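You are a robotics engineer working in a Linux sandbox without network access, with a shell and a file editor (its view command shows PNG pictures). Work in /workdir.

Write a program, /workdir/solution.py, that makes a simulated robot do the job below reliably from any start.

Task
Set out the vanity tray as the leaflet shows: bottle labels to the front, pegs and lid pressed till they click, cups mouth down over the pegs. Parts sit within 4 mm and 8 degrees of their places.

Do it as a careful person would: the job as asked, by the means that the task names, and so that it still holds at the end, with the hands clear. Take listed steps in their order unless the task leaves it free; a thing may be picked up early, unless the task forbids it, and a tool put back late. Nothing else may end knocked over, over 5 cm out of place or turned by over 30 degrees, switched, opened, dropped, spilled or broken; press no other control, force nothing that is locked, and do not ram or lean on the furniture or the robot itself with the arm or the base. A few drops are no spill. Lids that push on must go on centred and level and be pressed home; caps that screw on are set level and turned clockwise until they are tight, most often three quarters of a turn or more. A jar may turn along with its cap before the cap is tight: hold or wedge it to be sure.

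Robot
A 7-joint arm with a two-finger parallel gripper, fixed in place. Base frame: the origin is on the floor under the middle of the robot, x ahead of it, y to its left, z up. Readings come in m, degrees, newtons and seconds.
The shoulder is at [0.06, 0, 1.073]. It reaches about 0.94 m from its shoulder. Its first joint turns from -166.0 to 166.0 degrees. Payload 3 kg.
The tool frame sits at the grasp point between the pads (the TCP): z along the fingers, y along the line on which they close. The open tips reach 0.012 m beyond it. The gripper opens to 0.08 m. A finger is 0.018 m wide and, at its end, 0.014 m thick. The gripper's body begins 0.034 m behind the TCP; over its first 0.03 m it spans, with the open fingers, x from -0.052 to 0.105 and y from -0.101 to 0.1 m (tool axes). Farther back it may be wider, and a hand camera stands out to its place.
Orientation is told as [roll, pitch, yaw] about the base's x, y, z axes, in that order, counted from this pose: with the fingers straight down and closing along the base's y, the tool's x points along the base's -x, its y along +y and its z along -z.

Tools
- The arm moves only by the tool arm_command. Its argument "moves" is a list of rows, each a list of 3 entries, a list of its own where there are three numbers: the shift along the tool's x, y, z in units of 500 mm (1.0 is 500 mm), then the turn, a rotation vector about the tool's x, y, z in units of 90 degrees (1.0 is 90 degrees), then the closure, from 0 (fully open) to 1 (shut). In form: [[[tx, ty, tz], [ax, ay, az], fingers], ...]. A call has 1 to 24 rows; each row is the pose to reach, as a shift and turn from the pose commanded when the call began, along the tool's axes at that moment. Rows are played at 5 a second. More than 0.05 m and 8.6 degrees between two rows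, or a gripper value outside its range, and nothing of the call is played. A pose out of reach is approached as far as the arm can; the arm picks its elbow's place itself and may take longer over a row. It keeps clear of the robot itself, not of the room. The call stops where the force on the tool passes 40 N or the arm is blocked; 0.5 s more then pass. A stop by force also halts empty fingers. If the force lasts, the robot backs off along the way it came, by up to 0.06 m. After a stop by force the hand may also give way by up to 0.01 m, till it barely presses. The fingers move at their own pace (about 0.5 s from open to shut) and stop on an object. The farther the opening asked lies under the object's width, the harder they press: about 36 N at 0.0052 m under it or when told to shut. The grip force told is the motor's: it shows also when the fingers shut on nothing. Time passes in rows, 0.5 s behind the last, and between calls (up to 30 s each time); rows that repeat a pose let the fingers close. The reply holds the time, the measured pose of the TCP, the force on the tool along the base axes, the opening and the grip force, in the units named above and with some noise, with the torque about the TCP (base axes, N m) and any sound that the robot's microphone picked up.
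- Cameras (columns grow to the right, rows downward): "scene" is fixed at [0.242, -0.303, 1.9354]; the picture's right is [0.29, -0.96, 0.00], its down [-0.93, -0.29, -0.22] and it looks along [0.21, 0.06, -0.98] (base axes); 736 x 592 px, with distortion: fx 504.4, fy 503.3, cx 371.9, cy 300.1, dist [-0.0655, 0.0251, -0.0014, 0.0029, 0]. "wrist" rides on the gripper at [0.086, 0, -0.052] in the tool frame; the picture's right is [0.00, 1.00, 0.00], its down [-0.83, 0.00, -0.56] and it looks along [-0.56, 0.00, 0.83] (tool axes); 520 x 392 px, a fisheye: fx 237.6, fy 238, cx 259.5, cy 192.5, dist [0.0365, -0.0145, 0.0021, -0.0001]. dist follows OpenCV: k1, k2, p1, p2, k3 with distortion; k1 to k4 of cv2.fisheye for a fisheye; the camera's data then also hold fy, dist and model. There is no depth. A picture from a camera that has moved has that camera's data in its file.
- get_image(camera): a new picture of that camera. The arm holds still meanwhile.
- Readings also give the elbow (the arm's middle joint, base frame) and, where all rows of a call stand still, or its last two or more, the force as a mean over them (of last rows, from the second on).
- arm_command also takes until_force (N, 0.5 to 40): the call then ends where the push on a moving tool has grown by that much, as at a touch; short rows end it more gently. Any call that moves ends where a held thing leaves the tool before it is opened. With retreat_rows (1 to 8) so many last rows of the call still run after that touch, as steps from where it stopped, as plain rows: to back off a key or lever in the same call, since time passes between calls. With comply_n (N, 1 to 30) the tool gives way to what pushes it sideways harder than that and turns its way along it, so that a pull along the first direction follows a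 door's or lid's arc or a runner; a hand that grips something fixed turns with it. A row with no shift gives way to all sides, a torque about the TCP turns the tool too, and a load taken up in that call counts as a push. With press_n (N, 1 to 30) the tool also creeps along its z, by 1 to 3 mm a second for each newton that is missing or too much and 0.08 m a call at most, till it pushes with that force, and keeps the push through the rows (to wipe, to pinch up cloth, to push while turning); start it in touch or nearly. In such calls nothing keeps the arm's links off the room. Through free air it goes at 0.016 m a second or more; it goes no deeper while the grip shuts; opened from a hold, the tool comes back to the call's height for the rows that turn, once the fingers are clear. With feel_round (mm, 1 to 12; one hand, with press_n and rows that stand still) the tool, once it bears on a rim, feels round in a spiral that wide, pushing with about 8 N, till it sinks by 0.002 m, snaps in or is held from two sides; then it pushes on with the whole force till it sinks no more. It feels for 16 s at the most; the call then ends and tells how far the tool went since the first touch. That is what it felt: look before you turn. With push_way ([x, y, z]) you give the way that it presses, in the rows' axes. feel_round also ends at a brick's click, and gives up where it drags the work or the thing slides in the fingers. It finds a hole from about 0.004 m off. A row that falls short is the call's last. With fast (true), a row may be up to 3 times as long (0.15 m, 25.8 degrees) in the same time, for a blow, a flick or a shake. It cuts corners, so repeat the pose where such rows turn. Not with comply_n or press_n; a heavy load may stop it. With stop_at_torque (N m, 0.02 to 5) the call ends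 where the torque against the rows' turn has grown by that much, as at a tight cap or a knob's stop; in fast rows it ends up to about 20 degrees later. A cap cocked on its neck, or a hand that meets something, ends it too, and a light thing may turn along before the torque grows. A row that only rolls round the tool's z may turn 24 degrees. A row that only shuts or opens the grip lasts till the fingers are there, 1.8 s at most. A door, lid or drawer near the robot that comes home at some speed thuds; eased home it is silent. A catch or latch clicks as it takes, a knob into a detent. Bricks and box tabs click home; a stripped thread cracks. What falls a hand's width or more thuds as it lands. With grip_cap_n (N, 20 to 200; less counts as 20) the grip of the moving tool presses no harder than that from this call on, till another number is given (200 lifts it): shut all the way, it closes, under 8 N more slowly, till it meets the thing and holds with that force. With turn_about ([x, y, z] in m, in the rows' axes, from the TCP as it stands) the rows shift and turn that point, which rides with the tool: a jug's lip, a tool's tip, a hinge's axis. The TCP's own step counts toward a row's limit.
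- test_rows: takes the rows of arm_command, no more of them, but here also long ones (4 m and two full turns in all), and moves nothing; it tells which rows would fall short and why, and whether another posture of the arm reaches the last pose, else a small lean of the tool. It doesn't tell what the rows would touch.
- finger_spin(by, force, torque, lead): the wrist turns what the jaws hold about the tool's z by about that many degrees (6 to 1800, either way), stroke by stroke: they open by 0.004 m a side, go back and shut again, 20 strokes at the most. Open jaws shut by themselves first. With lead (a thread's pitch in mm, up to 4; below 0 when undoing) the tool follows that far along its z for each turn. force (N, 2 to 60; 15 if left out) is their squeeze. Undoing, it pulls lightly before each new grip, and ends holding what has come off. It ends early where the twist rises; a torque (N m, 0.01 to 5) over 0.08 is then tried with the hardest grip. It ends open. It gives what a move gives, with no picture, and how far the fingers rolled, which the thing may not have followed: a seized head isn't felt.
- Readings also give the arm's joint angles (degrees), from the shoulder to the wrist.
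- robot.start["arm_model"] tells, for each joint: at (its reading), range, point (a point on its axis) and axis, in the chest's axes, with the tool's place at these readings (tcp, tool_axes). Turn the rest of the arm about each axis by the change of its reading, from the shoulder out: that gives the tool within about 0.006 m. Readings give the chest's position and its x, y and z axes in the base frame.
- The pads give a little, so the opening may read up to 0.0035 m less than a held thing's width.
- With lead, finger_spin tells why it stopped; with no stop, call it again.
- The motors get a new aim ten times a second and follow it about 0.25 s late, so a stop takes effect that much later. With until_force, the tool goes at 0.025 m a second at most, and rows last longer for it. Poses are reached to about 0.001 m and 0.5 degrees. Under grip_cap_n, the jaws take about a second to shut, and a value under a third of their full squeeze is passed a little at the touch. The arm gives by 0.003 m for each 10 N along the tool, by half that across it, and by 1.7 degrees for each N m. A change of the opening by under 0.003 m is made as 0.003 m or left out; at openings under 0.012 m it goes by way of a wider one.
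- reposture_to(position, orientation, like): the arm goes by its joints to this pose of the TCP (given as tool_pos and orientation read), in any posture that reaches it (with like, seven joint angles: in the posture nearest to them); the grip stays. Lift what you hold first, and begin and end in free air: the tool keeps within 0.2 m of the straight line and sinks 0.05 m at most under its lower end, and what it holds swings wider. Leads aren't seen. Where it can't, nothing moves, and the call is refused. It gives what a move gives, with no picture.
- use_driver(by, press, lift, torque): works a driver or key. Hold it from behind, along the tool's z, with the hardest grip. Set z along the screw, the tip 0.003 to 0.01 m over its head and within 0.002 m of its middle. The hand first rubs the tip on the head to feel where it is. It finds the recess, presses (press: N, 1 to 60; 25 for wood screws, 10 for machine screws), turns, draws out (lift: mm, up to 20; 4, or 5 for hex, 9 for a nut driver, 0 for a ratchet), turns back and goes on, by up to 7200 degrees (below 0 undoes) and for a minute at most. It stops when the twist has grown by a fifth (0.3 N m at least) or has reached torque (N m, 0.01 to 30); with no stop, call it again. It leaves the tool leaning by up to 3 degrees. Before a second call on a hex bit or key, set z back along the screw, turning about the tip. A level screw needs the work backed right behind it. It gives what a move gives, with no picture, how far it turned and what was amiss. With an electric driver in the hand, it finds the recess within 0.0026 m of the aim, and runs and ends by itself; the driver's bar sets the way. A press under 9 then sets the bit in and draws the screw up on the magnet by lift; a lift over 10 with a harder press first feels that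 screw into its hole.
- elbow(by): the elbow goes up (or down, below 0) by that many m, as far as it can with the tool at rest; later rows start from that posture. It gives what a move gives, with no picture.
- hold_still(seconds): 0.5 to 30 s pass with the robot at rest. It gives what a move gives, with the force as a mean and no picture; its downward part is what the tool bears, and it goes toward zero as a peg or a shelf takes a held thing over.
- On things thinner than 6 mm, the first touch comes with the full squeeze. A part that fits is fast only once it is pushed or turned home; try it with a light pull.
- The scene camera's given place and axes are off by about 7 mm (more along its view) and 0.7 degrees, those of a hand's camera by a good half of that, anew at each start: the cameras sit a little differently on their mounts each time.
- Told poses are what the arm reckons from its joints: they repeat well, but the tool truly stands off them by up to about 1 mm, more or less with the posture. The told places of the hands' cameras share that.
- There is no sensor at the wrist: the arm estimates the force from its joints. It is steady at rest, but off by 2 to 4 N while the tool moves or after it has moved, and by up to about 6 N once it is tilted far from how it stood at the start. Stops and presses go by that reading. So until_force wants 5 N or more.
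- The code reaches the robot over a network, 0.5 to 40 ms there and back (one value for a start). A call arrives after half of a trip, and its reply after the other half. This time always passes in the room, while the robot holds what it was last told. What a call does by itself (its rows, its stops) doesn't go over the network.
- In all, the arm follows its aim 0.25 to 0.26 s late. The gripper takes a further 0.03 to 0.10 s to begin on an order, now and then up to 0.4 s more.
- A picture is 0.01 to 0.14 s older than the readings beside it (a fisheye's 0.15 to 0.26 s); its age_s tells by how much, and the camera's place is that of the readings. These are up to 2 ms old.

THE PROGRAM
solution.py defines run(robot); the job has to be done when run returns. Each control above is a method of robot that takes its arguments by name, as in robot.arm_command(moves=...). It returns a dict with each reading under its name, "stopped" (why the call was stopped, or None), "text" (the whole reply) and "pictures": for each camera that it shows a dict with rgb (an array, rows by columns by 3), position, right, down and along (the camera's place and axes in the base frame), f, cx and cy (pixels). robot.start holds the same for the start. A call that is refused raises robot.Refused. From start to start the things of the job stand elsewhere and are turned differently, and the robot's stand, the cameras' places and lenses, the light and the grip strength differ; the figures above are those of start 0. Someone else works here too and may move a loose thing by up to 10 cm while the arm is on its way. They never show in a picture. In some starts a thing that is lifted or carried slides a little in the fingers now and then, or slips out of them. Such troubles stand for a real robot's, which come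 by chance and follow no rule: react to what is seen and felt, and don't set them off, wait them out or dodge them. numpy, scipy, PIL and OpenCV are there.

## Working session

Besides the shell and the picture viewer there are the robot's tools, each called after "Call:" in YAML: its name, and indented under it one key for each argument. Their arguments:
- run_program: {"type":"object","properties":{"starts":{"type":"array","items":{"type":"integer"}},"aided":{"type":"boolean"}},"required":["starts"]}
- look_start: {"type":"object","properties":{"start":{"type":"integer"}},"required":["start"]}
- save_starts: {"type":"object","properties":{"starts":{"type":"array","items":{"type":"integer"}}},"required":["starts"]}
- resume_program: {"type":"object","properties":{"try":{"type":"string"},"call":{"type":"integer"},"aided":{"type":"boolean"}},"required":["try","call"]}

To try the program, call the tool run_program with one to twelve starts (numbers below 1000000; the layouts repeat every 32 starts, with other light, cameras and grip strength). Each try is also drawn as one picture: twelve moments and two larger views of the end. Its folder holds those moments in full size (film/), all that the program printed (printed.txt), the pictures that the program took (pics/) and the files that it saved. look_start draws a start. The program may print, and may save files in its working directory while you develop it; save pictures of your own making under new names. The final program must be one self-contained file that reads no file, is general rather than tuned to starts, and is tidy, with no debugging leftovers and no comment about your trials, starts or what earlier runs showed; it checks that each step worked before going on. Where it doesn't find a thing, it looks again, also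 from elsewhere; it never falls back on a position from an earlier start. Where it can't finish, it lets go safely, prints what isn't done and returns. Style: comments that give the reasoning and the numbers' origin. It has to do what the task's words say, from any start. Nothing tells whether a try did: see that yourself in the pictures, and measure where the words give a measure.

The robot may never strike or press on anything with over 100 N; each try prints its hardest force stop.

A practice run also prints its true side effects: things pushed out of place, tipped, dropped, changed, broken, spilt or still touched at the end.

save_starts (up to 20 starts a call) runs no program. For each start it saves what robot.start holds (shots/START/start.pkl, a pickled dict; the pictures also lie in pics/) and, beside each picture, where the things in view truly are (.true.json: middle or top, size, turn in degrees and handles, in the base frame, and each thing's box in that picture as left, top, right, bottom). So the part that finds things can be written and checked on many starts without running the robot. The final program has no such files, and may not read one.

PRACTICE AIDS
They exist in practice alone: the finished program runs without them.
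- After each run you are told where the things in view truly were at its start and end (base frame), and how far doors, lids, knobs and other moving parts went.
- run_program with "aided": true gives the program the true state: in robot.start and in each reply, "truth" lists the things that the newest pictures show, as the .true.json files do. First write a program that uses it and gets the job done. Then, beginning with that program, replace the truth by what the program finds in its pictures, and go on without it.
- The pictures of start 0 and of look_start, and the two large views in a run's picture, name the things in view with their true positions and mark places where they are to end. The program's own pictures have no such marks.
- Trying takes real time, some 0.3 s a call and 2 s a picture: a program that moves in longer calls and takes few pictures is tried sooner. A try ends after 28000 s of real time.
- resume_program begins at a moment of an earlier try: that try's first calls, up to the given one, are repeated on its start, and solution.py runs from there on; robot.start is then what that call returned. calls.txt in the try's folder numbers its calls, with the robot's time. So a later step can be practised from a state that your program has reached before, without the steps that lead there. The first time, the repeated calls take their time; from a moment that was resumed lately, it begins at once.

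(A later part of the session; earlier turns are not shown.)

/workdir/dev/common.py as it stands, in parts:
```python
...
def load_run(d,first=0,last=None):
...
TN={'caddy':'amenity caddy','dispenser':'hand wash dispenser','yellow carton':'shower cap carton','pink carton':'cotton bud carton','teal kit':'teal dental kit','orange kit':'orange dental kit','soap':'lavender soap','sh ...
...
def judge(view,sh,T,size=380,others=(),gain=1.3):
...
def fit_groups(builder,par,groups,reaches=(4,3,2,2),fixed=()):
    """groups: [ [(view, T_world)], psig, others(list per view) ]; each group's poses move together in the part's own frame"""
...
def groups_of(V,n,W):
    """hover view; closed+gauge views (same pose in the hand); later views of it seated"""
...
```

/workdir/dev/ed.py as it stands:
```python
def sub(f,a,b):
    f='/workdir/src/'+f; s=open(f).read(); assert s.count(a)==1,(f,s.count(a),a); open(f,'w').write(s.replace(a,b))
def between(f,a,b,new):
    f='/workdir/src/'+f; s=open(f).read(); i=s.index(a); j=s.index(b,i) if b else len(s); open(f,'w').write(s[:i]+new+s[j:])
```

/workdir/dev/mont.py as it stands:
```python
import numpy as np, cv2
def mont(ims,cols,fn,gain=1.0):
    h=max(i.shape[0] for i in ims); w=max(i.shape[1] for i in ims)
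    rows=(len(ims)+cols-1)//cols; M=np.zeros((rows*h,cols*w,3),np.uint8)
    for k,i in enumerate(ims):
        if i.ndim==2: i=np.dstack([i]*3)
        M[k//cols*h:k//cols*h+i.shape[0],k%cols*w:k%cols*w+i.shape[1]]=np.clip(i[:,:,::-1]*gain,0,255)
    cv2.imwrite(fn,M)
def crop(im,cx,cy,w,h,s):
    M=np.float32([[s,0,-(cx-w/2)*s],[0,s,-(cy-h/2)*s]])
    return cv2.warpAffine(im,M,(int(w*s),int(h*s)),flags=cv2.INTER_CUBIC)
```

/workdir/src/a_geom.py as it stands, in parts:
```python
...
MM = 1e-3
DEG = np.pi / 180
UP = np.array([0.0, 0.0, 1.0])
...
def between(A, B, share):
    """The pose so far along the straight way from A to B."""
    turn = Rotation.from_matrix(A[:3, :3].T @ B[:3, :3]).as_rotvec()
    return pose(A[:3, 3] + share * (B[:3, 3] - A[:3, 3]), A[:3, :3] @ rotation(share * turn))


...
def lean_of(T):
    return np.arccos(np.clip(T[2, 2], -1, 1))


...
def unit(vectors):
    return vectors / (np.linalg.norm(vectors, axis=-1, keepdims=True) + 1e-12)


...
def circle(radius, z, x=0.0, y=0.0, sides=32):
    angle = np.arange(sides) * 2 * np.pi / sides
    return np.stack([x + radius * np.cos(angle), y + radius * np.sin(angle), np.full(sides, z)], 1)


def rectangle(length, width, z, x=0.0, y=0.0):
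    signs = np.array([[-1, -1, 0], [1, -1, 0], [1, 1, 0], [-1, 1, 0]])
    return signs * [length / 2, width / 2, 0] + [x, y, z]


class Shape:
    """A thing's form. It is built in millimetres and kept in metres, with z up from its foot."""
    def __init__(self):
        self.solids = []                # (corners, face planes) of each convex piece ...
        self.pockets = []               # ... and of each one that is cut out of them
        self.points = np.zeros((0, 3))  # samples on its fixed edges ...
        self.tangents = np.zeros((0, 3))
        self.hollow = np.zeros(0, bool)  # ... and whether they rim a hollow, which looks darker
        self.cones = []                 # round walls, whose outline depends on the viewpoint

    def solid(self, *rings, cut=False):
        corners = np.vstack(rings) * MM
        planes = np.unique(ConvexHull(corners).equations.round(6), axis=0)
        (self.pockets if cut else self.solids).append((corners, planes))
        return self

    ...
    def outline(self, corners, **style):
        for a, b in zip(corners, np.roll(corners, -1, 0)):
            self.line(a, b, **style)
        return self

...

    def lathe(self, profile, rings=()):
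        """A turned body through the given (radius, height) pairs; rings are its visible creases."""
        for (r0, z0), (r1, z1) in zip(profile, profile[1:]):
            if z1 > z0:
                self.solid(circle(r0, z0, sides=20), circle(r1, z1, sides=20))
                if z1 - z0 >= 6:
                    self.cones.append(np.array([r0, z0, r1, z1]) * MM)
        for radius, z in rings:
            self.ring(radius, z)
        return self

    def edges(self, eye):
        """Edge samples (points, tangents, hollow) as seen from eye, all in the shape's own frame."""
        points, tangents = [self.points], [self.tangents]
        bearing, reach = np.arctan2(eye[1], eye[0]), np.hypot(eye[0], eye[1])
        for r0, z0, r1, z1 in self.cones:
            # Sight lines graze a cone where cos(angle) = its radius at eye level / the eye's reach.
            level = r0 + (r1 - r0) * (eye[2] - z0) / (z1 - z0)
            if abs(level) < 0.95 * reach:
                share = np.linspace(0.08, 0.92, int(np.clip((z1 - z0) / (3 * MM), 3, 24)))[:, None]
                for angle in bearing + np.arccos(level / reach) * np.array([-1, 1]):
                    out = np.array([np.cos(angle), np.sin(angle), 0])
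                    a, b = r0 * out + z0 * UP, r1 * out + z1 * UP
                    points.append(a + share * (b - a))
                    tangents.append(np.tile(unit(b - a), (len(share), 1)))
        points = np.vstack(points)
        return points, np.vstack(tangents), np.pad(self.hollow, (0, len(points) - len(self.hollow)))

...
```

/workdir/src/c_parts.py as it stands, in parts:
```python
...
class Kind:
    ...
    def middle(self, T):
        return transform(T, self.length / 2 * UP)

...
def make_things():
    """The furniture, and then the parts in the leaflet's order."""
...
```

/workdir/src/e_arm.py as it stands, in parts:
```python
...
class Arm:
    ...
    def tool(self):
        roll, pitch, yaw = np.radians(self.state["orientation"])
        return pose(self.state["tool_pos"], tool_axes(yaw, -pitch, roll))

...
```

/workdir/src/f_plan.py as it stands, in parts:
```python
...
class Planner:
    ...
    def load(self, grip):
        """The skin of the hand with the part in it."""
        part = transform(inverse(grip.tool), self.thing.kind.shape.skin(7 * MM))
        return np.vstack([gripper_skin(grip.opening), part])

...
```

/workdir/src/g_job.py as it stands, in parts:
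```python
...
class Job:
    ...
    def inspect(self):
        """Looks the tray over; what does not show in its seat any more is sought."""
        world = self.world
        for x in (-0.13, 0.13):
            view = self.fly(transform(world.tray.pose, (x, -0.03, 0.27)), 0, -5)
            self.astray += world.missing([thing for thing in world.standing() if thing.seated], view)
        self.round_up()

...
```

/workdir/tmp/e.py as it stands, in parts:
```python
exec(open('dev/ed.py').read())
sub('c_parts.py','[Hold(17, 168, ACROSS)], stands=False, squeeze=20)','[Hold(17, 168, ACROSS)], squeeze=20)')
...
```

```bash
cd /workdir && cat > /tmp/s2.py <<'E'
exec(open('/workdir/dev/common.py').read())
import re
np.set_printoptions(precision=0,suppress=True)
W=make_things()
for d in sorted(glob.glob('runs/02[4-9]_*')+glob.glob('runs/03[0-59]_*')):
    if not os.path.exists(d+'/log.pkl') or not os.path.exists(d+'/notes.txt'): continue
    L=pickle.load(open(d+'/log.pkl','rb')); P={m['call']:m for m in L['pics']}
    call=None; k=0
    for l in open(d+'/notes.txt'):
        if l.startswith('  closed'): k=0
        if l.startswith('  lowered'): k+=1
        m=re.match(r'  gauge (\S+) .* slid (\S+) (\[.*\]) (\d+)$',l.rstrip())
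        if m: call=int(m[4]); g=m
        m=re.match(r'  refit (\S+) turned (\S+) (\[.*\]) (\d+)',l)
        if m and call in P:
            p=P[call]; n=p['holding']
            if not n: continue
            c=call
            while c-1 in P and P[c-1]['holding'] or c-1 not in P: c-=1
            while c not in P: c+=1
            f=P[c]; 
            def tr(q):
                bel=W[n].kind.middle(q['tool']@q['held']); ts=[t for t in q['truth'] or [] if t['name']==TN[n] and 'centre' in t]
                return min(ts,key=lambda t:np.linalg.norm(bel-t['centre'])) if ts else None
            t=tr(p); t0=tr(f)
            lyingo=lean_of(f['tool']@f['held'])>0.7
            acc=float(m[2])>float(m[1])+(0.1 if k or lyingo else 0.25)
            if acc or (t and t['tilt']>2 and t['tilt']<45):
                nxt=[q for cc,q in sorted(P.items()) if cc>call][0]; t2=tr({**nxt,'held':p['held']})
                print(d[5:],n,call,'LY' if lyingo else '  ','landings',k,'sup',m[1],'slid',g[2],'turned',m[2],m[3],m[4],'ACC' if acc else '','true tilt',t and t['tilt'],'believed',round(lean_of(p['tool']@p['held'])/DEG),'next',t2 and t2['tilt'], 'held' if nxt['holding'] else '')
E
python3 /tmp/s2.py
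```

```text
024_start15 dish 316    landings 0 sup 0.17 slid 0.92 turned 0.92 [-0.   0.1  5.7] 1 ACC true tilt 1 believed 0 next 0 
025_start16 right peg 101    landings 1 sup 0.55 slid 0.78 turned 0.78 [ 3.4 -0.3  0.4] 4 ACC true tilt None believed 0 next None 
025_start16 right cup 164    landings 0 sup 0.32 slid 0.38 turned 0.43 [ 3.4 -0.3 -0.2] 3  true tilt 12 believed 0 next 12 
025_start17 dish 470    landings 0 sup 0.36 slid 0.89 turned 0.89 [-1.1 -0.6  0.6] 2 ACC true tilt 0 believed 0 next 2 held
026_start3 soap 411    landings 0 sup 0.44 slid 0.58 turned 0.85 [2.7 0.  2.4] 7 ACC true tilt 0 believed 0 next 0 
026_start7 dish 542    landings 2 sup 0.21 slid 0.57 turned 0.82 [ 7.5 -0.9 15. ] 7 ACC true tilt 12 believed 0 next 12 
026_start7 dish 571    landings 0 sup 0.22 slid 0.41 turned 0.49 [ 8.2 -0.  -2.6] 12 ACC true tilt 20 believed 0 next 13 
028_start10 soap 741    landings 0 sup 0.37 slid 0.36 turned 0.76 [ 4.4 -0.3  1.2] 12 ACC true tilt 10 believed 0 next 0 
028_start11 left peg 70 LY landings 0 sup 0.43 slid 0.46 turned 0.64 [-10.6   0.4   5.4] 12 ACC true tilt None believed 0 next None 
028_start11 right peg 119 LY landings 0 sup 0.69 slid 0.88 turned 0.88 [-0.7 -0.   0.1] 2 ACC true tilt None believed 90 next None 
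028_start11 left cup 221 LY landings 0 sup 0.69 slid 0.68 turned 0.83 [0.3 0.1 2.3] 2 ACC true tilt 97 believed 97 next 95 
028_start11 lid 547    landings 1 sup 0.30 slid 0.32 turned 0.51 [-0.4  0.1 -0.3] 3 ACC true tilt None believed 0 next None held
028_start11 lid 569    landings 4 sup 0.51 slid 0.77 turned 0.74 [-0.1  0.  -1.8] 3 ACC true tilt None believed 0 next None held
028_start11 lid 696    landings 1 sup 0.28 slid 0.29 turned 0.45 [-6.8 -0.2 -0.4] 12 ACC true tilt None believed 0 next None held
028_start11 lid 718    landings 4 sup 0.44 slid 0.59 turned 0.69 [ 3.3  0.1 -0.6] 3 ACC true tilt None believed 0 next None held
028_start11 teal kit 1396 LY landings 0 sup 0.83 slid 0.94 turned 0.93 [-2.1  0.   5.1] 2 ACC true tilt 87 believed 90 next 90 
028_start11 conditioner 1706 LY landings 0 sup 0.44 slid 0.68 turned 0.62 [-6.6  0.6  2.5] 0 ACC true tilt 88 believed 89 next 90 
028_start11 conditioner 1816 LY landings 0 sup 0.25 slid 0.30 turned 0.41 [-5.7 -0.5  5.4] 7 ACC true tilt 90 believed 89 next 90 
028_start11 body lotion 1956 LY landings 0 sup 0.63 slid 0.66 turned 0.76 [-1.5 -0.3  3.1] 3 ACC true tilt 89 believed 90 next 90 
028_start11 lid 2242    landings 4 sup 0.35 slid 0.38 turned 0.47 [-0.7  0.  -0.5] 3 ACC true tilt None believed 0 next None held
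028_start11 lid 2282    landings 10 sup 0.35 slid 0.73 turned 0.69 [ 0.3 -0.1 -1.7] 0 ACC true tilt None believed 0 next None held
028_start11 lid 2667    landings 1 sup 0.25 slid 0.29 turned 0.36 [-6.7  0.1  0.7] 12 ACC true tilt None believed 0 next None held
030_start20 dish 384    landings 0 sup 0.30 slid 0.64 turned 0.99 [-0.  -1.5  4.8] 4 ACC true tilt 3 believed 0 next 0 
030_start21 body lotion 588 LY landings 0 sup 0.52 slid 0.78 turned 0.81 [-3.1  0.1  1.5] 3 ACC true tilt 0 believed 0 next 0 
032_start8 sign 691 LY landings 0 sup 0.45 slid 0.44 turned 0.61 [-4.3 -0.   1.4] 13 ACC true tilt 90 believed 90 next 90 
032_start8 sign 737 LY landings 4 sup 0.72 slid 0.75 turned 0.76 [ 2.2 -0.1 -2.2] 3  true tilt 3 believed 0 next 4 held
032_start8 sign 765 LY landings 10 sup 0.72 slid 0.76 turned 0.80 [ 2.2  0.3 -2.3] 3  true tilt 4 believed 0 next 101 held
032_start8 sign 804 LY landings 18 sup 0.41 slid 0.62 turned 0.75 [ 6.3  0.2 -7.3] 9 ACC true tilt 101 believed 91 next 90 
032_start8 sign 828 LY landings 0 sup 0.67 slid 0.69 turned 0.78 [-1.9  0.2  1.9] 2 ACC true tilt 3 believed 0 next 0 held
032_start8 sign 880 LY landings 10 sup 0.74 slid 0.77 turned 0.76 [ 1.4  0.1 -0.7] 1  true tilt 3 believed 0 next 97 held
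033_start12 yellow carton 442 LY landings 0 sup 0.44 slid 0.47 turned 1.00 [ 0.5 -0.  14.8] 11 ACC true tilt 79 believed 90 next 90 
033_start13 soap 1145    landings 0 sup 0.33 slid 0.56 turned 0.76 [ 1.4  0.  -0.9] 2 ACC true tilt 0 believed 0 next 0 
034_start64 soap 353    landings 0 sup 0.27 slid 0.36 turned 0.54 [-0.3 -0.1 -1.3] 3 ACC true tilt 0 believed 0 next 0 
034_start66 dish 356    landings 0 sup 0.32 slid 0.37 turned 0.39 [4.6 0.2 3.4] 7  true tilt 4 believed 0 next 0 
034_start73 soap 378    landings 0 sup 0.21 slid 0.29 turned 0.52 [-3.7 -0.1 -0.8] 7 ACC true tilt 0 believed 0 next 0 
034_start78 dish 273    landings 1 sup 0.26 slid 0.39 turned 0.54 [-4.7  0.2  1.4] 7 ACC true tilt 6 believed 0 next 11 held
034_start78 dish 282    landings 2 sup 0.13 slid 0.51 turned 0.81 [ 2.  -0.3 -1.7] 7 ACC true tilt 11 believed 0 next 7 held
034_start78 dish 296    landings 3 sup 0.86 slid 0.85 turned 0.85 [ 2.   0.3 -0. ] 1  true tilt 8 believed 0 next 5 held
034_start78 dish 309    landings 4 sup 0.49 slid 0.84 turned 0.96 [-3.4  0.2 -1.4] 10 ACC true tilt 5 believed 0 next 3 held
034_start78 dish 317    landings 5 sup 0.12 slid 0.99 turned 0.98 [-1.3  0.4 -1.3] 1 ACC true tilt 3 believed 0 next 12 held
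034_start78 dish 334    landings 7 sup 0.05 slid 0.52 turned 0.56 [ 4.8 -0.  16.1] 5 ACC true tilt 12 believed 0 next 0 
034_start78 soap 383    landings 0 sup 0.12 slid 0.32 turned 0.38 [-0.6 -0.4 -1.3] 0 ACC true tilt 0 believed 0 next 0 
034_start80 dish 380    landings 0 sup 0.27 slid 0.33 turned 0.41 [4.3 1.2 3.9] 7  true tilt 5 believed 0 next 0 
035_start78 body lotion 945 LY landings 0 sup 0.71 slid 0.73 turned 0.83 [-1.9  0.2 -0.1] 1 ACC true tilt 90 believed 89 next 90 
035_start78 shampoo 1145 LY landings 0 sup 0.32 slid 0.43 turned 0.87 [-3.6  0.6 10.9] 8 ACC true tilt 81 believed 90 next 90 
035_start78 conditioner 1261 LY landings 0 sup 0.75 slid 0.75 turned 0.94 [-0.5 -0.3 -1.1] 2 ACC true tilt 90 believed 90 next 90 
035_start78 conditioner 1282 LY landings 0 sup 0.72 slid 0.75 turned 0.85 [-2.3 -0.1  2.3] 6 ACC true tilt 0 believed 0 next 0 
035_start80 soap 483    landings 0 sup 0.32 slid 0.32 turned 0.62 [-2.4  0.1 -1.8] 7 ACC true tilt 1 believed 0 next 0 
035_start80 soap 579    landings 0 sup 0.26 slid 0.40 turned 0.68 [-2.   0.  -0.7] 8 ACC true tilt 1 believed 0 next 0 
039_start134 soap 461    landings 0 sup 0.15 slid 0.62 turned 0.59 [-1.4 -0.2 -2.3] 0 ACC true tilt 0 believed 0 next 0 
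039_start136 dish 366    landings 0 sup 0.14 slid 0.67 turned 0.89 [ 2.1 -0.9  1.1] 10 ACC true tilt 1 believed 0 next 10 held
039_start136 dish 374    landings 1 sup 0.25 slid 0.84 turned 0.53 [10.  -0.5 17.5] 7 ACC true tilt 10 believed 0 next 11 
039_start136 soap 436    landings 0 sup 0.26 slid 0.34 turned 0.35 [-3.5 -0.3  1.3] 12  true tilt 10 believed 0 next 11 
039_start137 dish 369    landings 0 sup 0.32 slid 0.72 turned 0.88 [ 2.1 -0.6  1.4] 10 ACC true tilt 1 believed 0 next 10 held
039_start137 dish 381    landings 1 sup 0.77 slid 0.76 turned 0.87 [-3.6 -0.3 -0.1] 7  true tilt 9 believed 0 next 11 held
039_start137 dish 396    landings 2 sup 0.18 slid 0.53 turned 0.86 [ 5.   0.2 -1.3] 12 ACC true tilt 11 believed 0 next 7 held
039_start137 dish 409    landings 3 sup 0.70 slid 0.70 turned 0.82 [-4.9 -0.  -0.1] 11 ACC true tilt 8 believed 0 next 9 held
039_start137 dish 423    landings 4 sup 0.51 slid 0.69 turned 0.76 [3.9 0.1 0.6] 11 ACC true tilt 9 believed 0 next 10 held
039_start137 dish 438    landings 5 sup 0.80 slid 0.80 turned 0.80 [0.5 0.  0.9] 0  true tilt 10 believed 0 next 0 
039_start137 soap 467    landings 0 sup 0.04 slid 0.35 turned 0.54 [-2.9 -0.  13. ] 12 ACC true tilt 0 believed 0 next 12 held
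039_start137 soap 473    landings 0 sup 0.32 slid 0.31 turned 0.31 [-0.3  0.1  0.1] 0  true tilt 12 believed 0 next 0 
039_start145 dish 387    landings 0 sup 0.38 slid 0.93 turned 0.92 [-2.  -1.6  4.1] 3 ACC true tilt 4 believed 0 next 0 
039_start145 dish 431    landings 1 sup 0.82 slid 0.83 turned 0.93 [ 2.1 -0.8 -1.1] 4 ACC true tilt 2 believed 0 next 0 
039_start148 soap 452    landings 0 sup 0.17 slid 0.55 turned 0.51 [-1.5 -0.  -1.9] 4 ACC true tilt 0 believed 0 next 0 
```

```bash
cd /workdir && cat > /tmp/s3.py <<'E'
exec(open('/workdir/dev/common.py').read())
W=make_things(); n=os.environ.get('N','dish'); ims=[]
for d in sys.argv[1:]:
    L=pickle.load(open('runs/'+d+'/log.pkl','rb'))
    idx=[i for i,m in enumerate(L['pics']) if m['holding']==n]
    L,V=load_run('runs/'+d,idx[0],idx[0]+3)
    held=V[0].meta['held']
    for v in (V[0],V[2]):
        ims.append(judge(v,W[n].kind.shape,v.tool@held,size=520))
mont(ims,3 if len(ims)>4 else 2,'/tmp/a.png')
E
python3 /tmp/s3.py 039_start136 039_start137 039_start132
```

```text
(no output)
```

View /tmp/a.png

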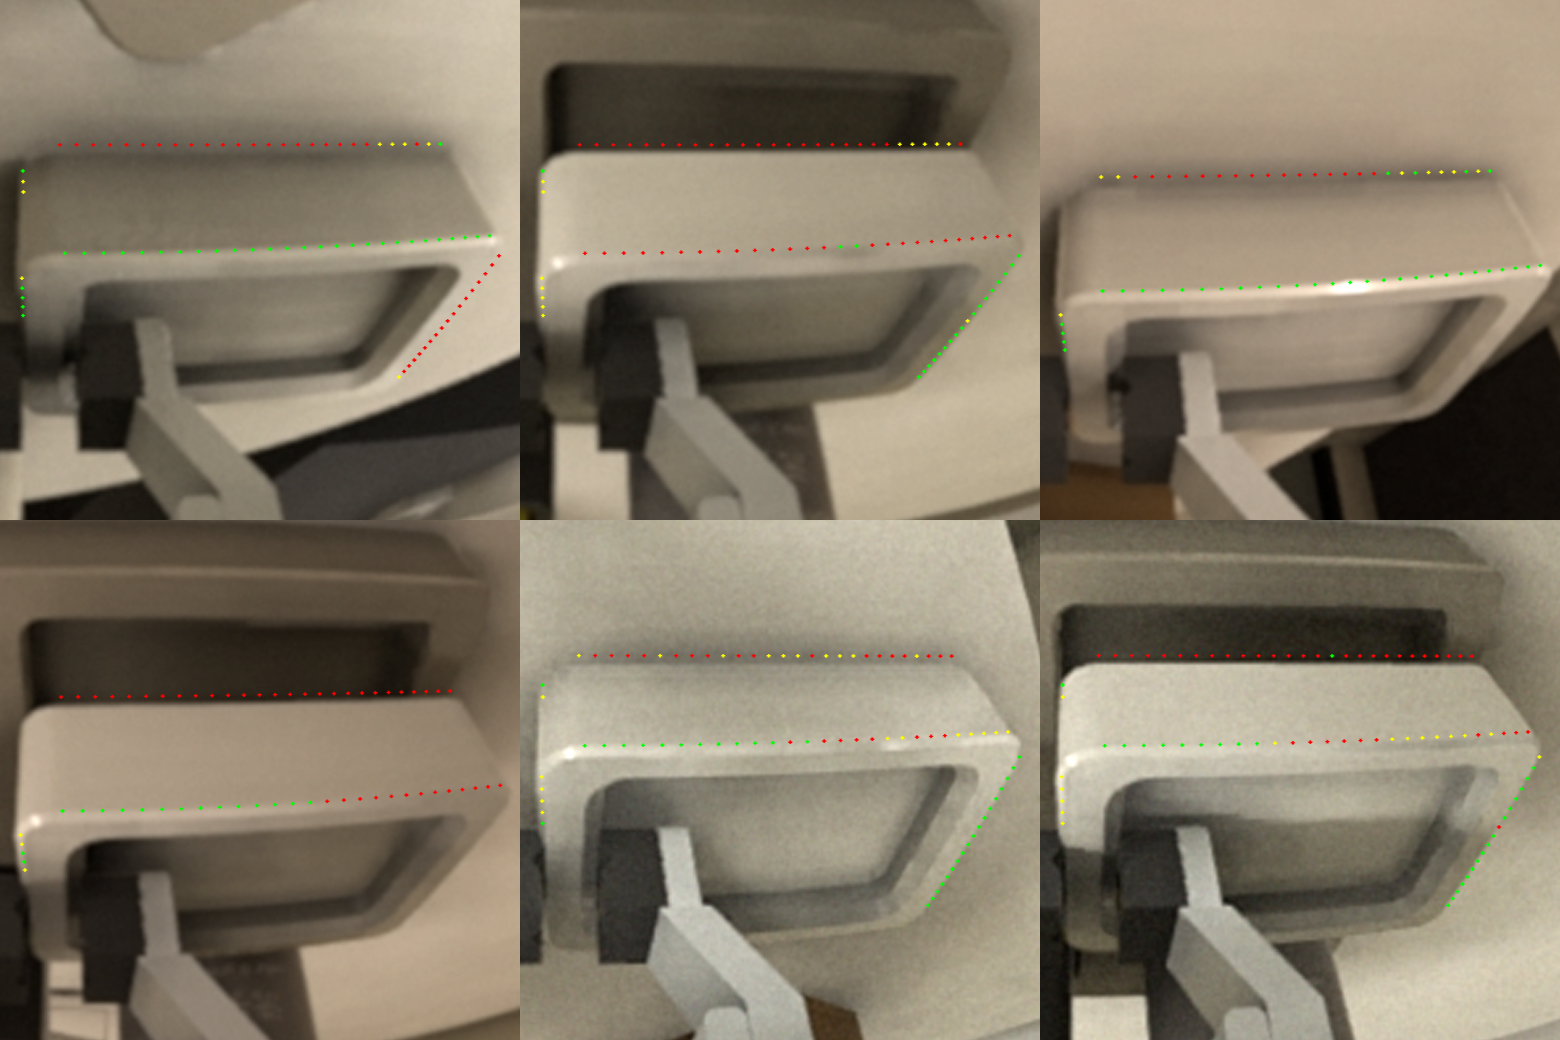

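```bash
cd /workdir && python3 - <<'E'
exec(open('dev/ed.py').read())
sub('a_geom.py','''        self.hollow = np.zeros(0, bool)  # ... and whether they rim a hollow, which looks darker
        self.cones = []                 # round walls, whose outline depends on the viewpoint
''','''        self.hollow = np.zeros(0, bool)  # ... and whether they rim a hollow, which looks darker
        self.cones = []                 # round walls, whose outline depends on the viewpoint ...
        self.bevels = []                # ... as does that of rounded edges
''')
sub('a_geom.py','''    def lathe(self''','''    def rounded_box(self, length, width, height, radius):
        core = np.array([length, width, height]) / 2 - radius
        ways = np.array([way for way in product((-1, 0, 1), repeat=3) if any(way)])
        corners = ways[ways.all(1)]
        for way in ways[np.abs(ways).sum(1) == 2]:
            tangent = 1.0 - np.abs(way)
            half = core @ tangent - 1.5
            axis = way * core + height / 2 * UP + np.outer(np.linspace(-half, half, int(half / 1.5) + 1), tangent)
            self.bevels.append((axis * MM, tangent, unit(way), radius * MM))
        return self.solid([corner * core + height / 2 * UP + radius * unit(way)
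                           for corner, way in product(corners, ways) if (corner * way >= 0).all()])

    def lathe(self''')
sub('a_geom.py','''        points = np.vstack(points)
        return points, np.vstack(tangents), np.pad''','''        for axis, tangent, out, radius in self.bevels:
            # It shows where sight lines graze it, or else as a crease along its middle.
            side = unit(np.cross(tangent, axis[0] - eye))
            points.append(axis + radius * (side * np.sign(side @ out) if abs(side @ out) > 0.7 else out))
            tangents.append(np.tile(tangent, (len(axis), 1)))
        points = np.vstack(points)
        return points, np.vstack(tangents), np.pad''')
E
cat > /tmp/s4.py <<'E'
exec(open('/workdir/dev/common.py').read())
W=make_things(); n=os.environ.get('N','dish'); ims=[]
def dish(L=82,Wd=56,H=22,r=3,il=64,iw=38,iz=22,fz=14):
    s=Shape().rounded_box(L,Wd,H,r)
    s.outline(rectangle(il,iw,iz),spare=4)
    return s.solid(rectangle(il+1,iw+1,fz),rectangle(il+1,iw+1,H+5),cut=True)
def soap(L=54,Wd=34,H=20,r=4): return Shape().rounded_box(L,Wd,H,r)
sh=dish() if n=='dish' else soap()
for d in sys.argv[1:]:
    L=pickle.load(open('runs/'+d+'/log.pkl','rb'))
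    idx=[i for i,m in enumerate(L['pics']) if m['holding']==n]
    L,V=load_run('runs/'+d,idx[0],idx[0]+3)
    held=V[0].meta['held']
    for v in (V[0],V[2]):
        ims.append(judge(v,sh,v.tool@held,size=520))
mont(ims,3 if len(ims)>4 else 2,'/tmp/a.png')
E
python3 /tmp/s4.py 039_start136 039_start137 039_start132
```

```text
(no output)
```

View /tmp/a.png

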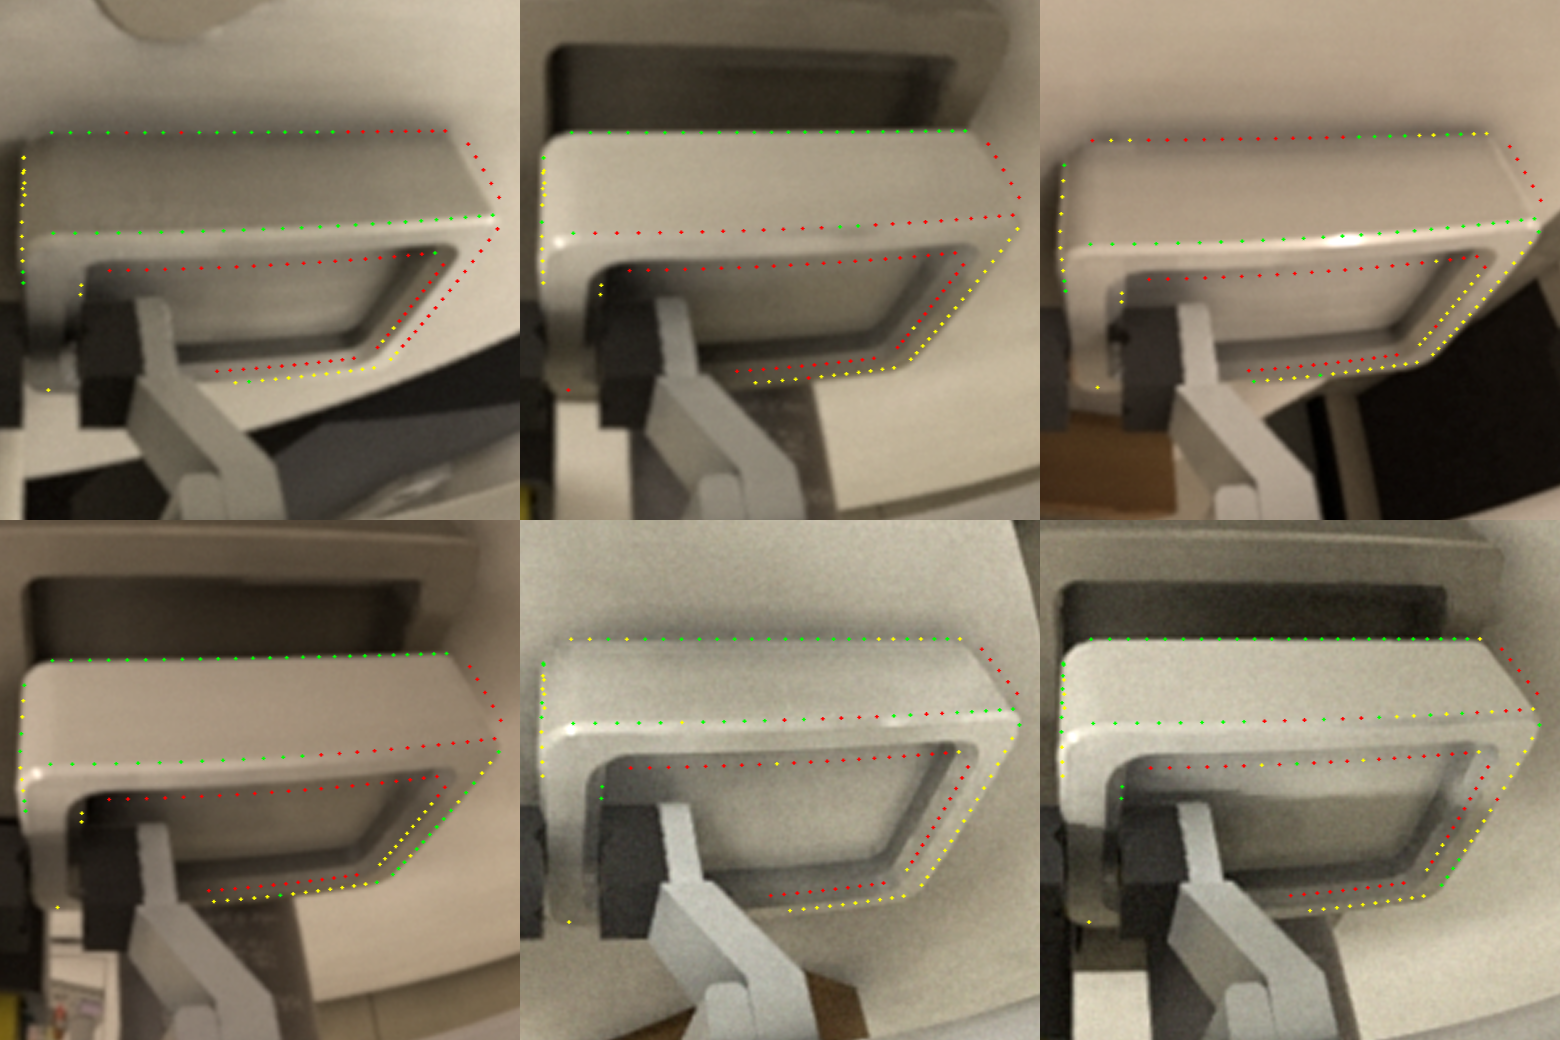

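```bash
cd /workdir && python3 - <<'E'
exec(open('dev/ed.py').read())
between('a_geom.py','    def rounded_box(self','    def lathe(self','''    def rounded_rim(self, length, width, z, radius, up=1, out=1, spare=6):
        """Rounded edges between a level face at z, which looks up (or down), and walls that look out (or in)."""
        size = np.array([length, width, 0]) / 2
        for wall in circle(1, 0, sides=4):
            tangent, bulge = np.cross(UP, wall), out * wall + up * UP
            half = size @ np.abs(tangent) - spare
            axis = wall * size + z * UP - radius * bulge + np.outer(np.linspace(-half, half, int(half / 1.5)), tangent)
            self.bevels.append((axis * MM, tangent, unit(bulge), radius * MM))
        return self

    def chamfered(self, length, width, height, chamfer, x=0.0, y=0.0):
        return self.solid(*(rectangle(length - 2 * inset, width - 2 * inset, z, x, y) for inset, z in
                            [(chamfer, 0), (0, chamfer), (0, height - chamfer), (chamfer, height)]))

''')
between('a_geom.py','        for axis, tangent, out, radius in self.bevels','        points = np.vstack(points)\n        return points, np.vstack(tangents)','''        for axis, tangent, bulge, radius in self.bevels:
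            # It shows where sight lines graze it, or else as a crease along its middle.
            side = unit(np.cross(tangent, axis[0] - eye))
            grazed = abs(side @ bulge) > np.cos(45 * DEG)
            if grazed or bulge @ (eye - axis[0]) > 0:
                points.append(axis + radius * (side * np.sign(side @ bulge) if grazed else bulge))
                tangents.append(np.tile(tangent, (len(axis), 1)))
''')
E
sed -n '/def rounded_rim/,/def entry/p' src/a_geom.py
cat > /tmp/s5.py <<'E'
exec(open('/workdir/dev/common.py').read())
W=make_things(); n=os.environ.get('N','dish'); ims=[]
def dish(L=82,Wd=56,H=22,r=3,rb=3,il=64,iw=38,ri=3,fz=14,fl=63,fw=37):
    s=Shape().chamfered(82,56,14,3)
    for length, width, x, y in [(9, 56, -36.5, 0), (9, 56, 36.5, 0), (82, 9, 0, -23.5), (82, 9, 0, 23.5)]:
        s.chamfered(length,width,21.6,3.5,x,y)
    s.rounded_rim(L,Wd,H,r,spare=L/2-35).rounded_rim(L,Wd,0,rb,up=-1,spare=L/2-35).rounded_rim(il,iw,H,ri,out=-1,spare=il/2-28)
    return s.outline(rectangle(fl,fw,fz),spare=4,spacing=2.9)
def soap(L=54,Wd=34,H=20,r=4,rb=4): return Shape().chamfered(54,34,19.5,5.5).rounded_rim(L,Wd,H,r).rounded_rim(L,Wd,0,rb,up=-1)
import inspect
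b=globals()[n]; par={k:v.default for k,v in inspect.signature(b).parameters.items()}
if __name__=='__main__':
  W[n].kind.shape=b()
  for d in sys.argv[1:]:
    L,V=load_run('runs/'+d)
    idx=[i for i,v in enumerate(V) if v.meta['holding']==n]
    V2=V[:idx[0]+3]+V[idx[-1]+1:]
    G=groups_of(V2,n,W)
    print(d,end=''); p,D=fit_groups(b,par,G)
    for v,T,o in G[1][0][1:]+G[0][0]+G[2][0][:1]: 
        gi=[i for i,g in enumerate(G) if any(v is x[0] for x in g[0])][0]
        ims.append(judge(v,b(**p),T@D[gi],size=400,others=o))
  mont(ims[:12],3,'/tmp/a.png')
E
python3 /tmp/s5.py 039_start132 039_start133 039_start135 039_start140 039_start141 039_start146 039_start148 039_start149
```

```text
    def rounded_rim(self, length, width, z, radius, up=1, out=1, spare=6):
        """Rounded edges between a level face at z, which looks up (or down), and walls that look out (or in)."""
        size = np.array([length, width, 0]) / 2
        for wall in circle(1, 0, sides=4):
            tangent, bulge = np.cross(UP, wall), out * wall + up * UP
            half = size @ np.abs(tangent) - spare
            axis = wall * size + z * UP - radius * bulge + np.outer(np.linspace(-half, half, int(half / 1.5)), tangent)
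            self.bevels.append((axis * MM, tangent, unit(bulge), radius * MM))
        return self

    def chamfered(self, length, width, height, chamfer, x=0.0, y=0.0):
        return self.solid(*(rectangle(length - 2 * inset, width - 2 * inset, z, x, y) for inset, z in
                            [(chamfer, 0), (0, chamfer), (0, height - chamfer), (chamfer, height)]))

    def lathe(self, profile, rings=()):
        """A turned body through the given (radius, height) pairs; rings are its visible creases."""
        for (r0, z0), (r1, z1) in zip(profile, profile[1:]):
            if z1 > z0:
                self.solid(circle(r0, z0, sides=20), circle(r1, z1, sides=20))
                if z1 - z0 >= 6:
                    self.cones.append(np.array([r0, z0, r1, z1]) * MM)
        for radius, z in rings:
            self.ring(radius, z)
        return self

    def edges(self, eye):
        """Edge samples (points, tangents, hollow) as seen from eye, all in the shape's own frame."""
        points, tangents = [self.points], [self.tangents]
        bearing, reach = np.arctan2(eye[1], eye[0]), np.hypot(eye[0], eye[1])
        for r0, z0, r1, z1 in self.cones:
            # Sight lines graze a cone where cos(angle) = its radius at eye level / the eye's reach.
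            level = r0 + (r1 - r0) * (eye[2] - z0) / (z1 - z0)
            if abs(level) < 0.95 * reach:
                share = np.linspace(0.08, 0.92, int(np.clip((z1 - z0) / (3 * MM), 3, 24)))[:, None]
                for angle in bearing + np.arccos(level / reach) * np.array([-1, 1]):
                    out = np.array([np.cos(angle), np.sin(angle), 0])
                    a, b = r0 * out + z0 * UP, r1 * out + z1 * UP
                    points.append(a + share * (b - a))
                    tangents.append(np.tile(unit(b - a), (len(share), 1)))
        for axis, tangent, bulge, radius in self.bevels:
            # It shows where sight lines graze it, or else as a crease along its middle.
            side = unit(np.cross(tangent, axis[0] - eye))
            grazed = abs(side @ bulge) > np.cos(45 * DEG)
            if grazed or bulge @ (eye - axis[0]) > 0:
                points.append(axis + radius * (side * np.sign(side @ bulge) if grazed else bulge))
                tangents.append(np.tile(tangent, (len(axis), 1)))
        points = np.vstack(points)
        return points, np.vstack(tangents), np.pad(self.hollow, (0, len(points) - len(self.hollow)))

    def entry(self, starts, ends, grow):
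039_start132   L=81.9(0.3) Wd=56.1(0.4) H=21.4(0.3) r=0.5(0.6) rb=-0.8(0.6) il=62.8(2.0) iw=34.2(0.4) ri=8.5(0.6) fz=14.6(0.3) fl=60.9(0.2) fw=39.9(2.0) support 0.69 [[-0.2, 0.4, -0.0], [-0.0, 0.2, -0.2], [-0.1, -0.1, 0.4]]
039_start133   L=82.8(0.2) Wd=57.3(0.3) H=21.9(0.2) r=1.7(0.4) rb=3.8(0.5) il=68.1(0.2) iw=46.2(0.3) ri=-1.0(0.4) fz=14.2(0.2) fl=61.4(0.2) fw=39.7(2.0) support 0.79 [[0.4, -0.5, -0.0], [-0.8, -0.8, 0.1], [0.4, -0.5, -0.1]]
039_start135   L=82.5(0.2) Wd=57.1(0.3) H=22.4(0.2) r=1.9(0.4) rb=4.1(0.6) il=67.9(0.2) iw=45.6(0.3) ri=-0.7(0.4) fz=14.8(0.2) fl=61.1(0.2) fw=39.7(2.0) support 0.76 [[0.3, 0.3, 0.0], [-0.2, 0.6, 0.1], [0.1, 0.3, -0.2]]
039_start140   L=83.5(0.3) Wd=58.3(0.4) H=22.0(0.2) r=2.3(0.6) rb=3.6(0.5) il=62.9(0.3) iw=42.4(0.5) ri=2.4(0.5) fz=14.2(0.3) fl=61.7(0.3) fw=39.3(2.0) support 0.74 [[-0.5, 1.1, -0.3], [-0.1, 0.7, 0.2], [-0.8, -0.6, 1.1]]
039_start141   L=82.4(0.2) Wd=56.6(0.3) H=21.1(0.2) r=1.0(0.4) rb=-1.8(0.6) il=68.0(0.2) iw=46.6(0.3) ri=-2.6(0.4) fz=13.1(2.0) fl=63.0(2.0) fw=41.1(2.0) support 0.75 [[-1.7, -1.5, -0.2], [0.1, -1.4, -0.3], [-0.1, 0.2, 0.9]]
039_start146   L=82.7(0.3) Wd=56.3(0.3) H=21.2(0.2) r=1.0(0.5) rb=-2.5(0.5) il=68.2(0.3) iw=45.5(0.3) ri=-1.4(0.5) fz=13.5(2.0) fl=62.1(2.0) fw=39.8(2.0) support 0.81 [[-0.7, -1.4, -0.3], [-0.4, -1.5, 0.0], [-0.3, -0.5, 0.7]]
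039_start148   L=82.6(0.2) Wd=57.0(0.3) H=22.3(0.2) r=1.9(0.4) rb=3.7(0.5) il=68.1(0.3) iw=45.6(0.3) ri=-0.7(0.2) fz=14.5(0.3) fl=61.5(0.2) fw=39.9(2.0) support 0.85 [[-0.3, 0.0, 0.0], [0.5, -0.1, 0.0], [0.1, -0.1, 0.1]]
039_start149   L=81.8(0.3) Wd=55.5(0.3) H=21.1(0.2) r=-0.1(0.5) rb=-1.7(0.5) il=69.1(0.3) iw=46.2(0.4) ri=-2.8(0.5) fz=13.5(2.0) fl=62.2(2.0) fw=39.5(2.0) support 0.85 [[0.3, -0.9, -0.1], [-0.2, -0.6, -0.1], [0.2, 0.2, 0.8]]
```

View /tmp/a.png

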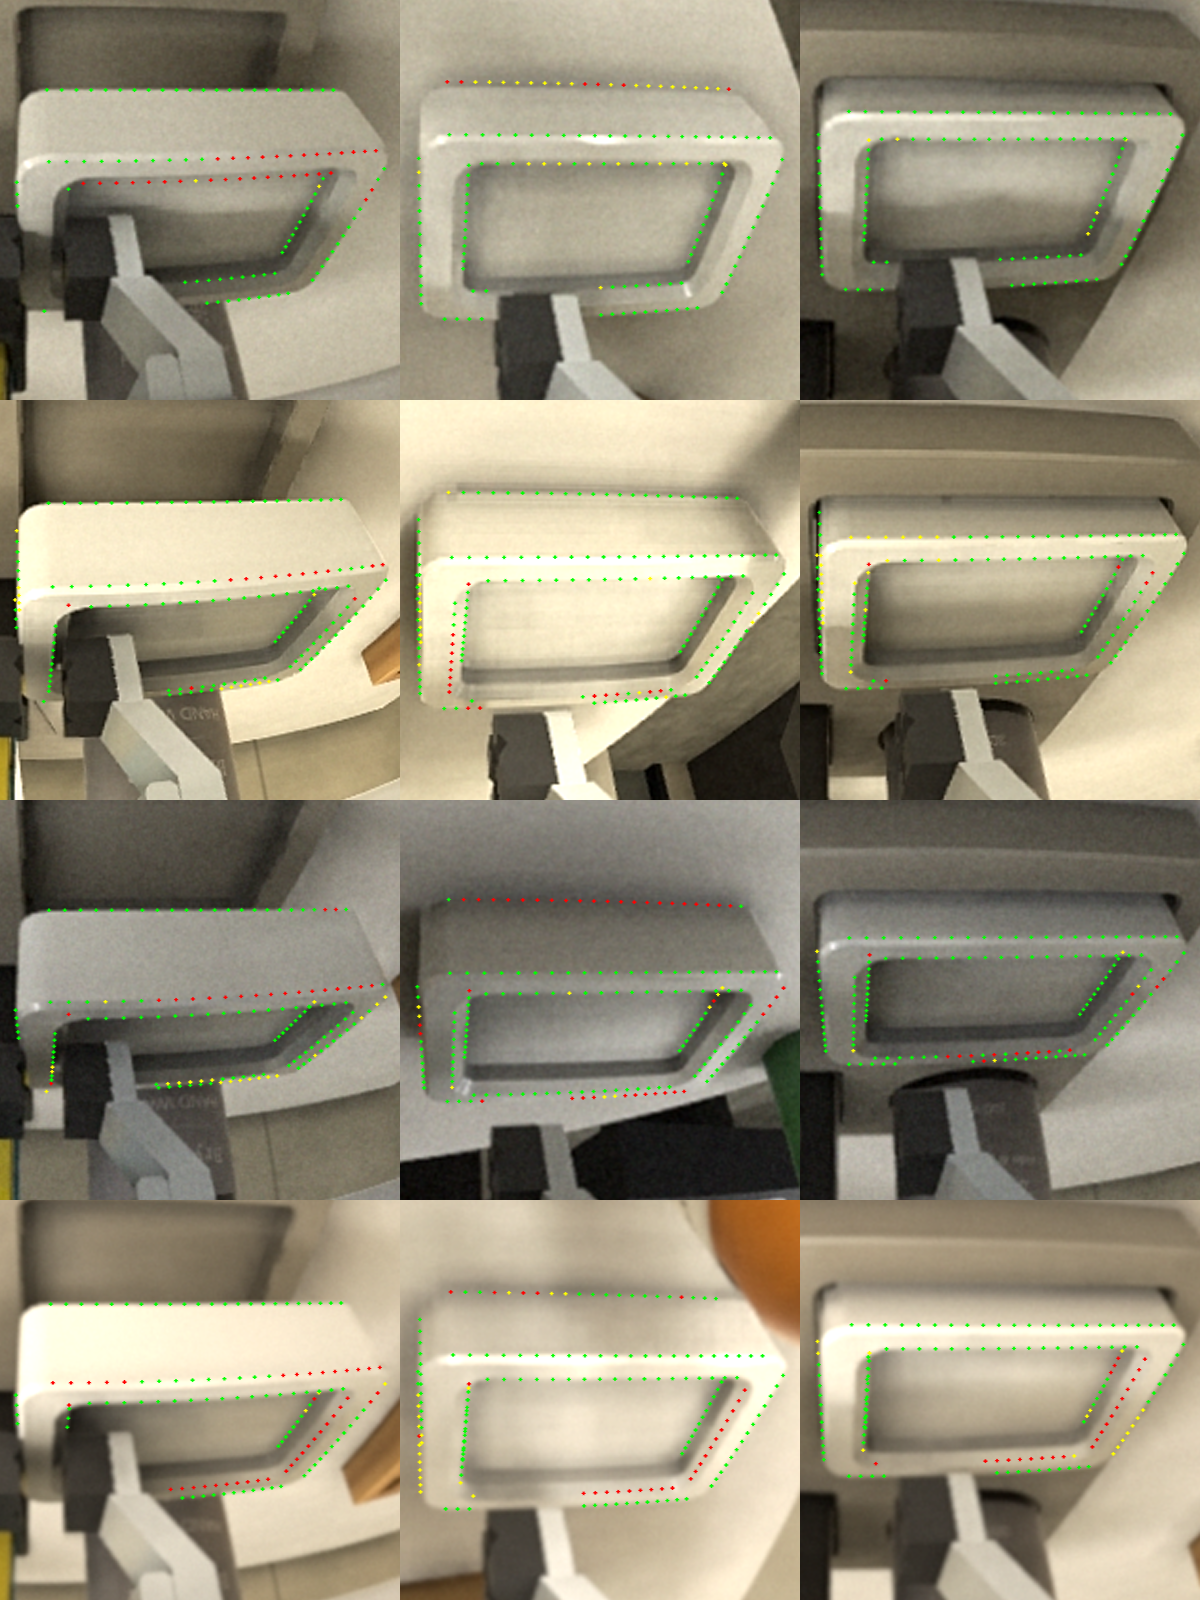

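```bash
cd /workdir && cat > /tmp/s5.py <<'E'
exec(open('/workdir/dev/common.py').read())
W=make_things(); n=os.environ.get('N','dish'); ims=[]
def dish(L=82,Wd=56,H=22,r=2.5,rb=3.5,il=68,iw=45,fz=14.3,fl=61.3,fw=36):
    s=Shape().chamfered(82,56,21.6,3.5)
    s.solid(rectangle(61,35.5,13.6),rectangle(73,51,26),cut=True)
    s.rounded_rim(L,Wd,H,r,spare=L/2-35).rounded_rim(L,Wd,0,rb,up=-1,spare=L/2-35)
    return s.outline(rectangle(fl,fw,fz),spare=4,spacing=2.9).outline(rectangle(il,iw,H),spare=5,spacing=2.85)
def soap(L=54,Wd=34,H=20,r=4,rb=4): return Shape().chamfered(53,33,19.5,5.5).rounded_rim(L,Wd,H,r,spare=L/2-20).rounded_rim(L,Wd,0,rb,up=-1,spare=L/2-20)
import inspect
b=globals()[n]; par={k:v.default for k,v in inspect.signature(b).parameters.items()}
if __name__=='__main__':
  W[n].kind.shape=b(); GG=[]
  for d in sys.argv[1:]:
    L,V=load_run('runs/'+d)
    idx=[i for i,v in enumerate(V) if v.meta['holding']==n]
    idx=idx[max(i for i in range(len(idx)) if i==0 or idx[i]>idx[i-1]+1):]
    V2=V[idx[0]-1:idx[0]+3]+V[idx[-1]+1:]
    GG+=groups_of(V2,n,W); del V,V2
  p,D=fit_groups(b,par,GG)
  for gi,g in enumerate(GG[:12]):
      v,T,o=g[0][-1 if gi%3==1 else 0]; ims.append(judge(v,b(**p),T@D[gi],size=400,others=o))
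  mont(ims[:12],3,'/tmp/%s.png'%n)
E
python3 /tmp/s5.py 039_start132 039_start133 039_start135 039_start140 039_start141 039_start146 039_start148 039_start149; N=soap python3 /tmp/s5.py 039_start132 039_start133 039_start135 039_start140 039_start141 039_start146 039_start148 039_start149
```

```text
   L=83.4(0.1) Wd=57.7(0.1) H=22.4(0.1) r=2.9(0.1) rb=4.6(0.2) il=67.4(0.0) iw=45.3(0.1) fz=14.7(0.1) fl=61.0(0.1) fw=38.1(2.0) support 0.75 [[-0.2, 0.4, -0.2], [0.2, -1.4, -0.2], [-0.1, -0.2, 0.2], [0.2, -0.3, -0.1], [-1.0, -0.8, -0.1], [0.3, -0.5, -0.3], [0.1, 0.3, 0.3], [-0.5, 1.0, 0.3], [0.2, -0.1, -0.1], [-0.0, 0.2, 0.1], [0.5, -0.3, 0.4], [-0.8, -0.9, 1.4], [-1.5, 1.0, -0.8], [0.4, -1.7, -1.1], [0.1, 0.2, 0.2], [0.5, 2.0, -0.0], [0.9, -0.5, -0.4], [-0.2, -0.5, -0.1], [0.0, -0.3, 0.4], [0.8, -0.6, 0.4], [0.1, -0.1, 0.1], [-0.7, 1.3, 0.3], [-0.4, 1.3, -0.5], [0.1, 0.3, 0.3]]
   L=53.0(0.3) Wd=32.3(0.3) H=19.1(0.2) r=-1.1(0.4) rb=3.9(0.4) support 0.68 [[-0.5, 1.1, -0.0], [0.0, 0.1, -0.1], [-0.2, 0.8, -1.0], [-0.6, -0.2, -0.1], [0.0, -0.8, 0.5], [0.4, -2.5, 0.2], [-0.6, 0.2, 0.0], [-0.0, -0.3, 0.2], [0.9, -1.6, -0.7], [0.6, -0.1, -0.0], [-0.0, -0.9, -0.3], [-1.4, 3.2, 0.6], [0.3, 0.5, -0.2], [-0.3, 1.6, 0.0], [0.1, 0.6, -1.3], [0.6, 2.7, -0.0], [-0.4, 4.3, 0.5], [-0.2, 2.3, -1.0], [-0.8, 0.7, 0.2], [0.1, 0.5, 0.2], [0.4, 1.0, -1.6], [-0.6, 0.3, 0.0], [-1.7, 2.4, 0.5], [0.2, 1.6, -1.4]]
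```

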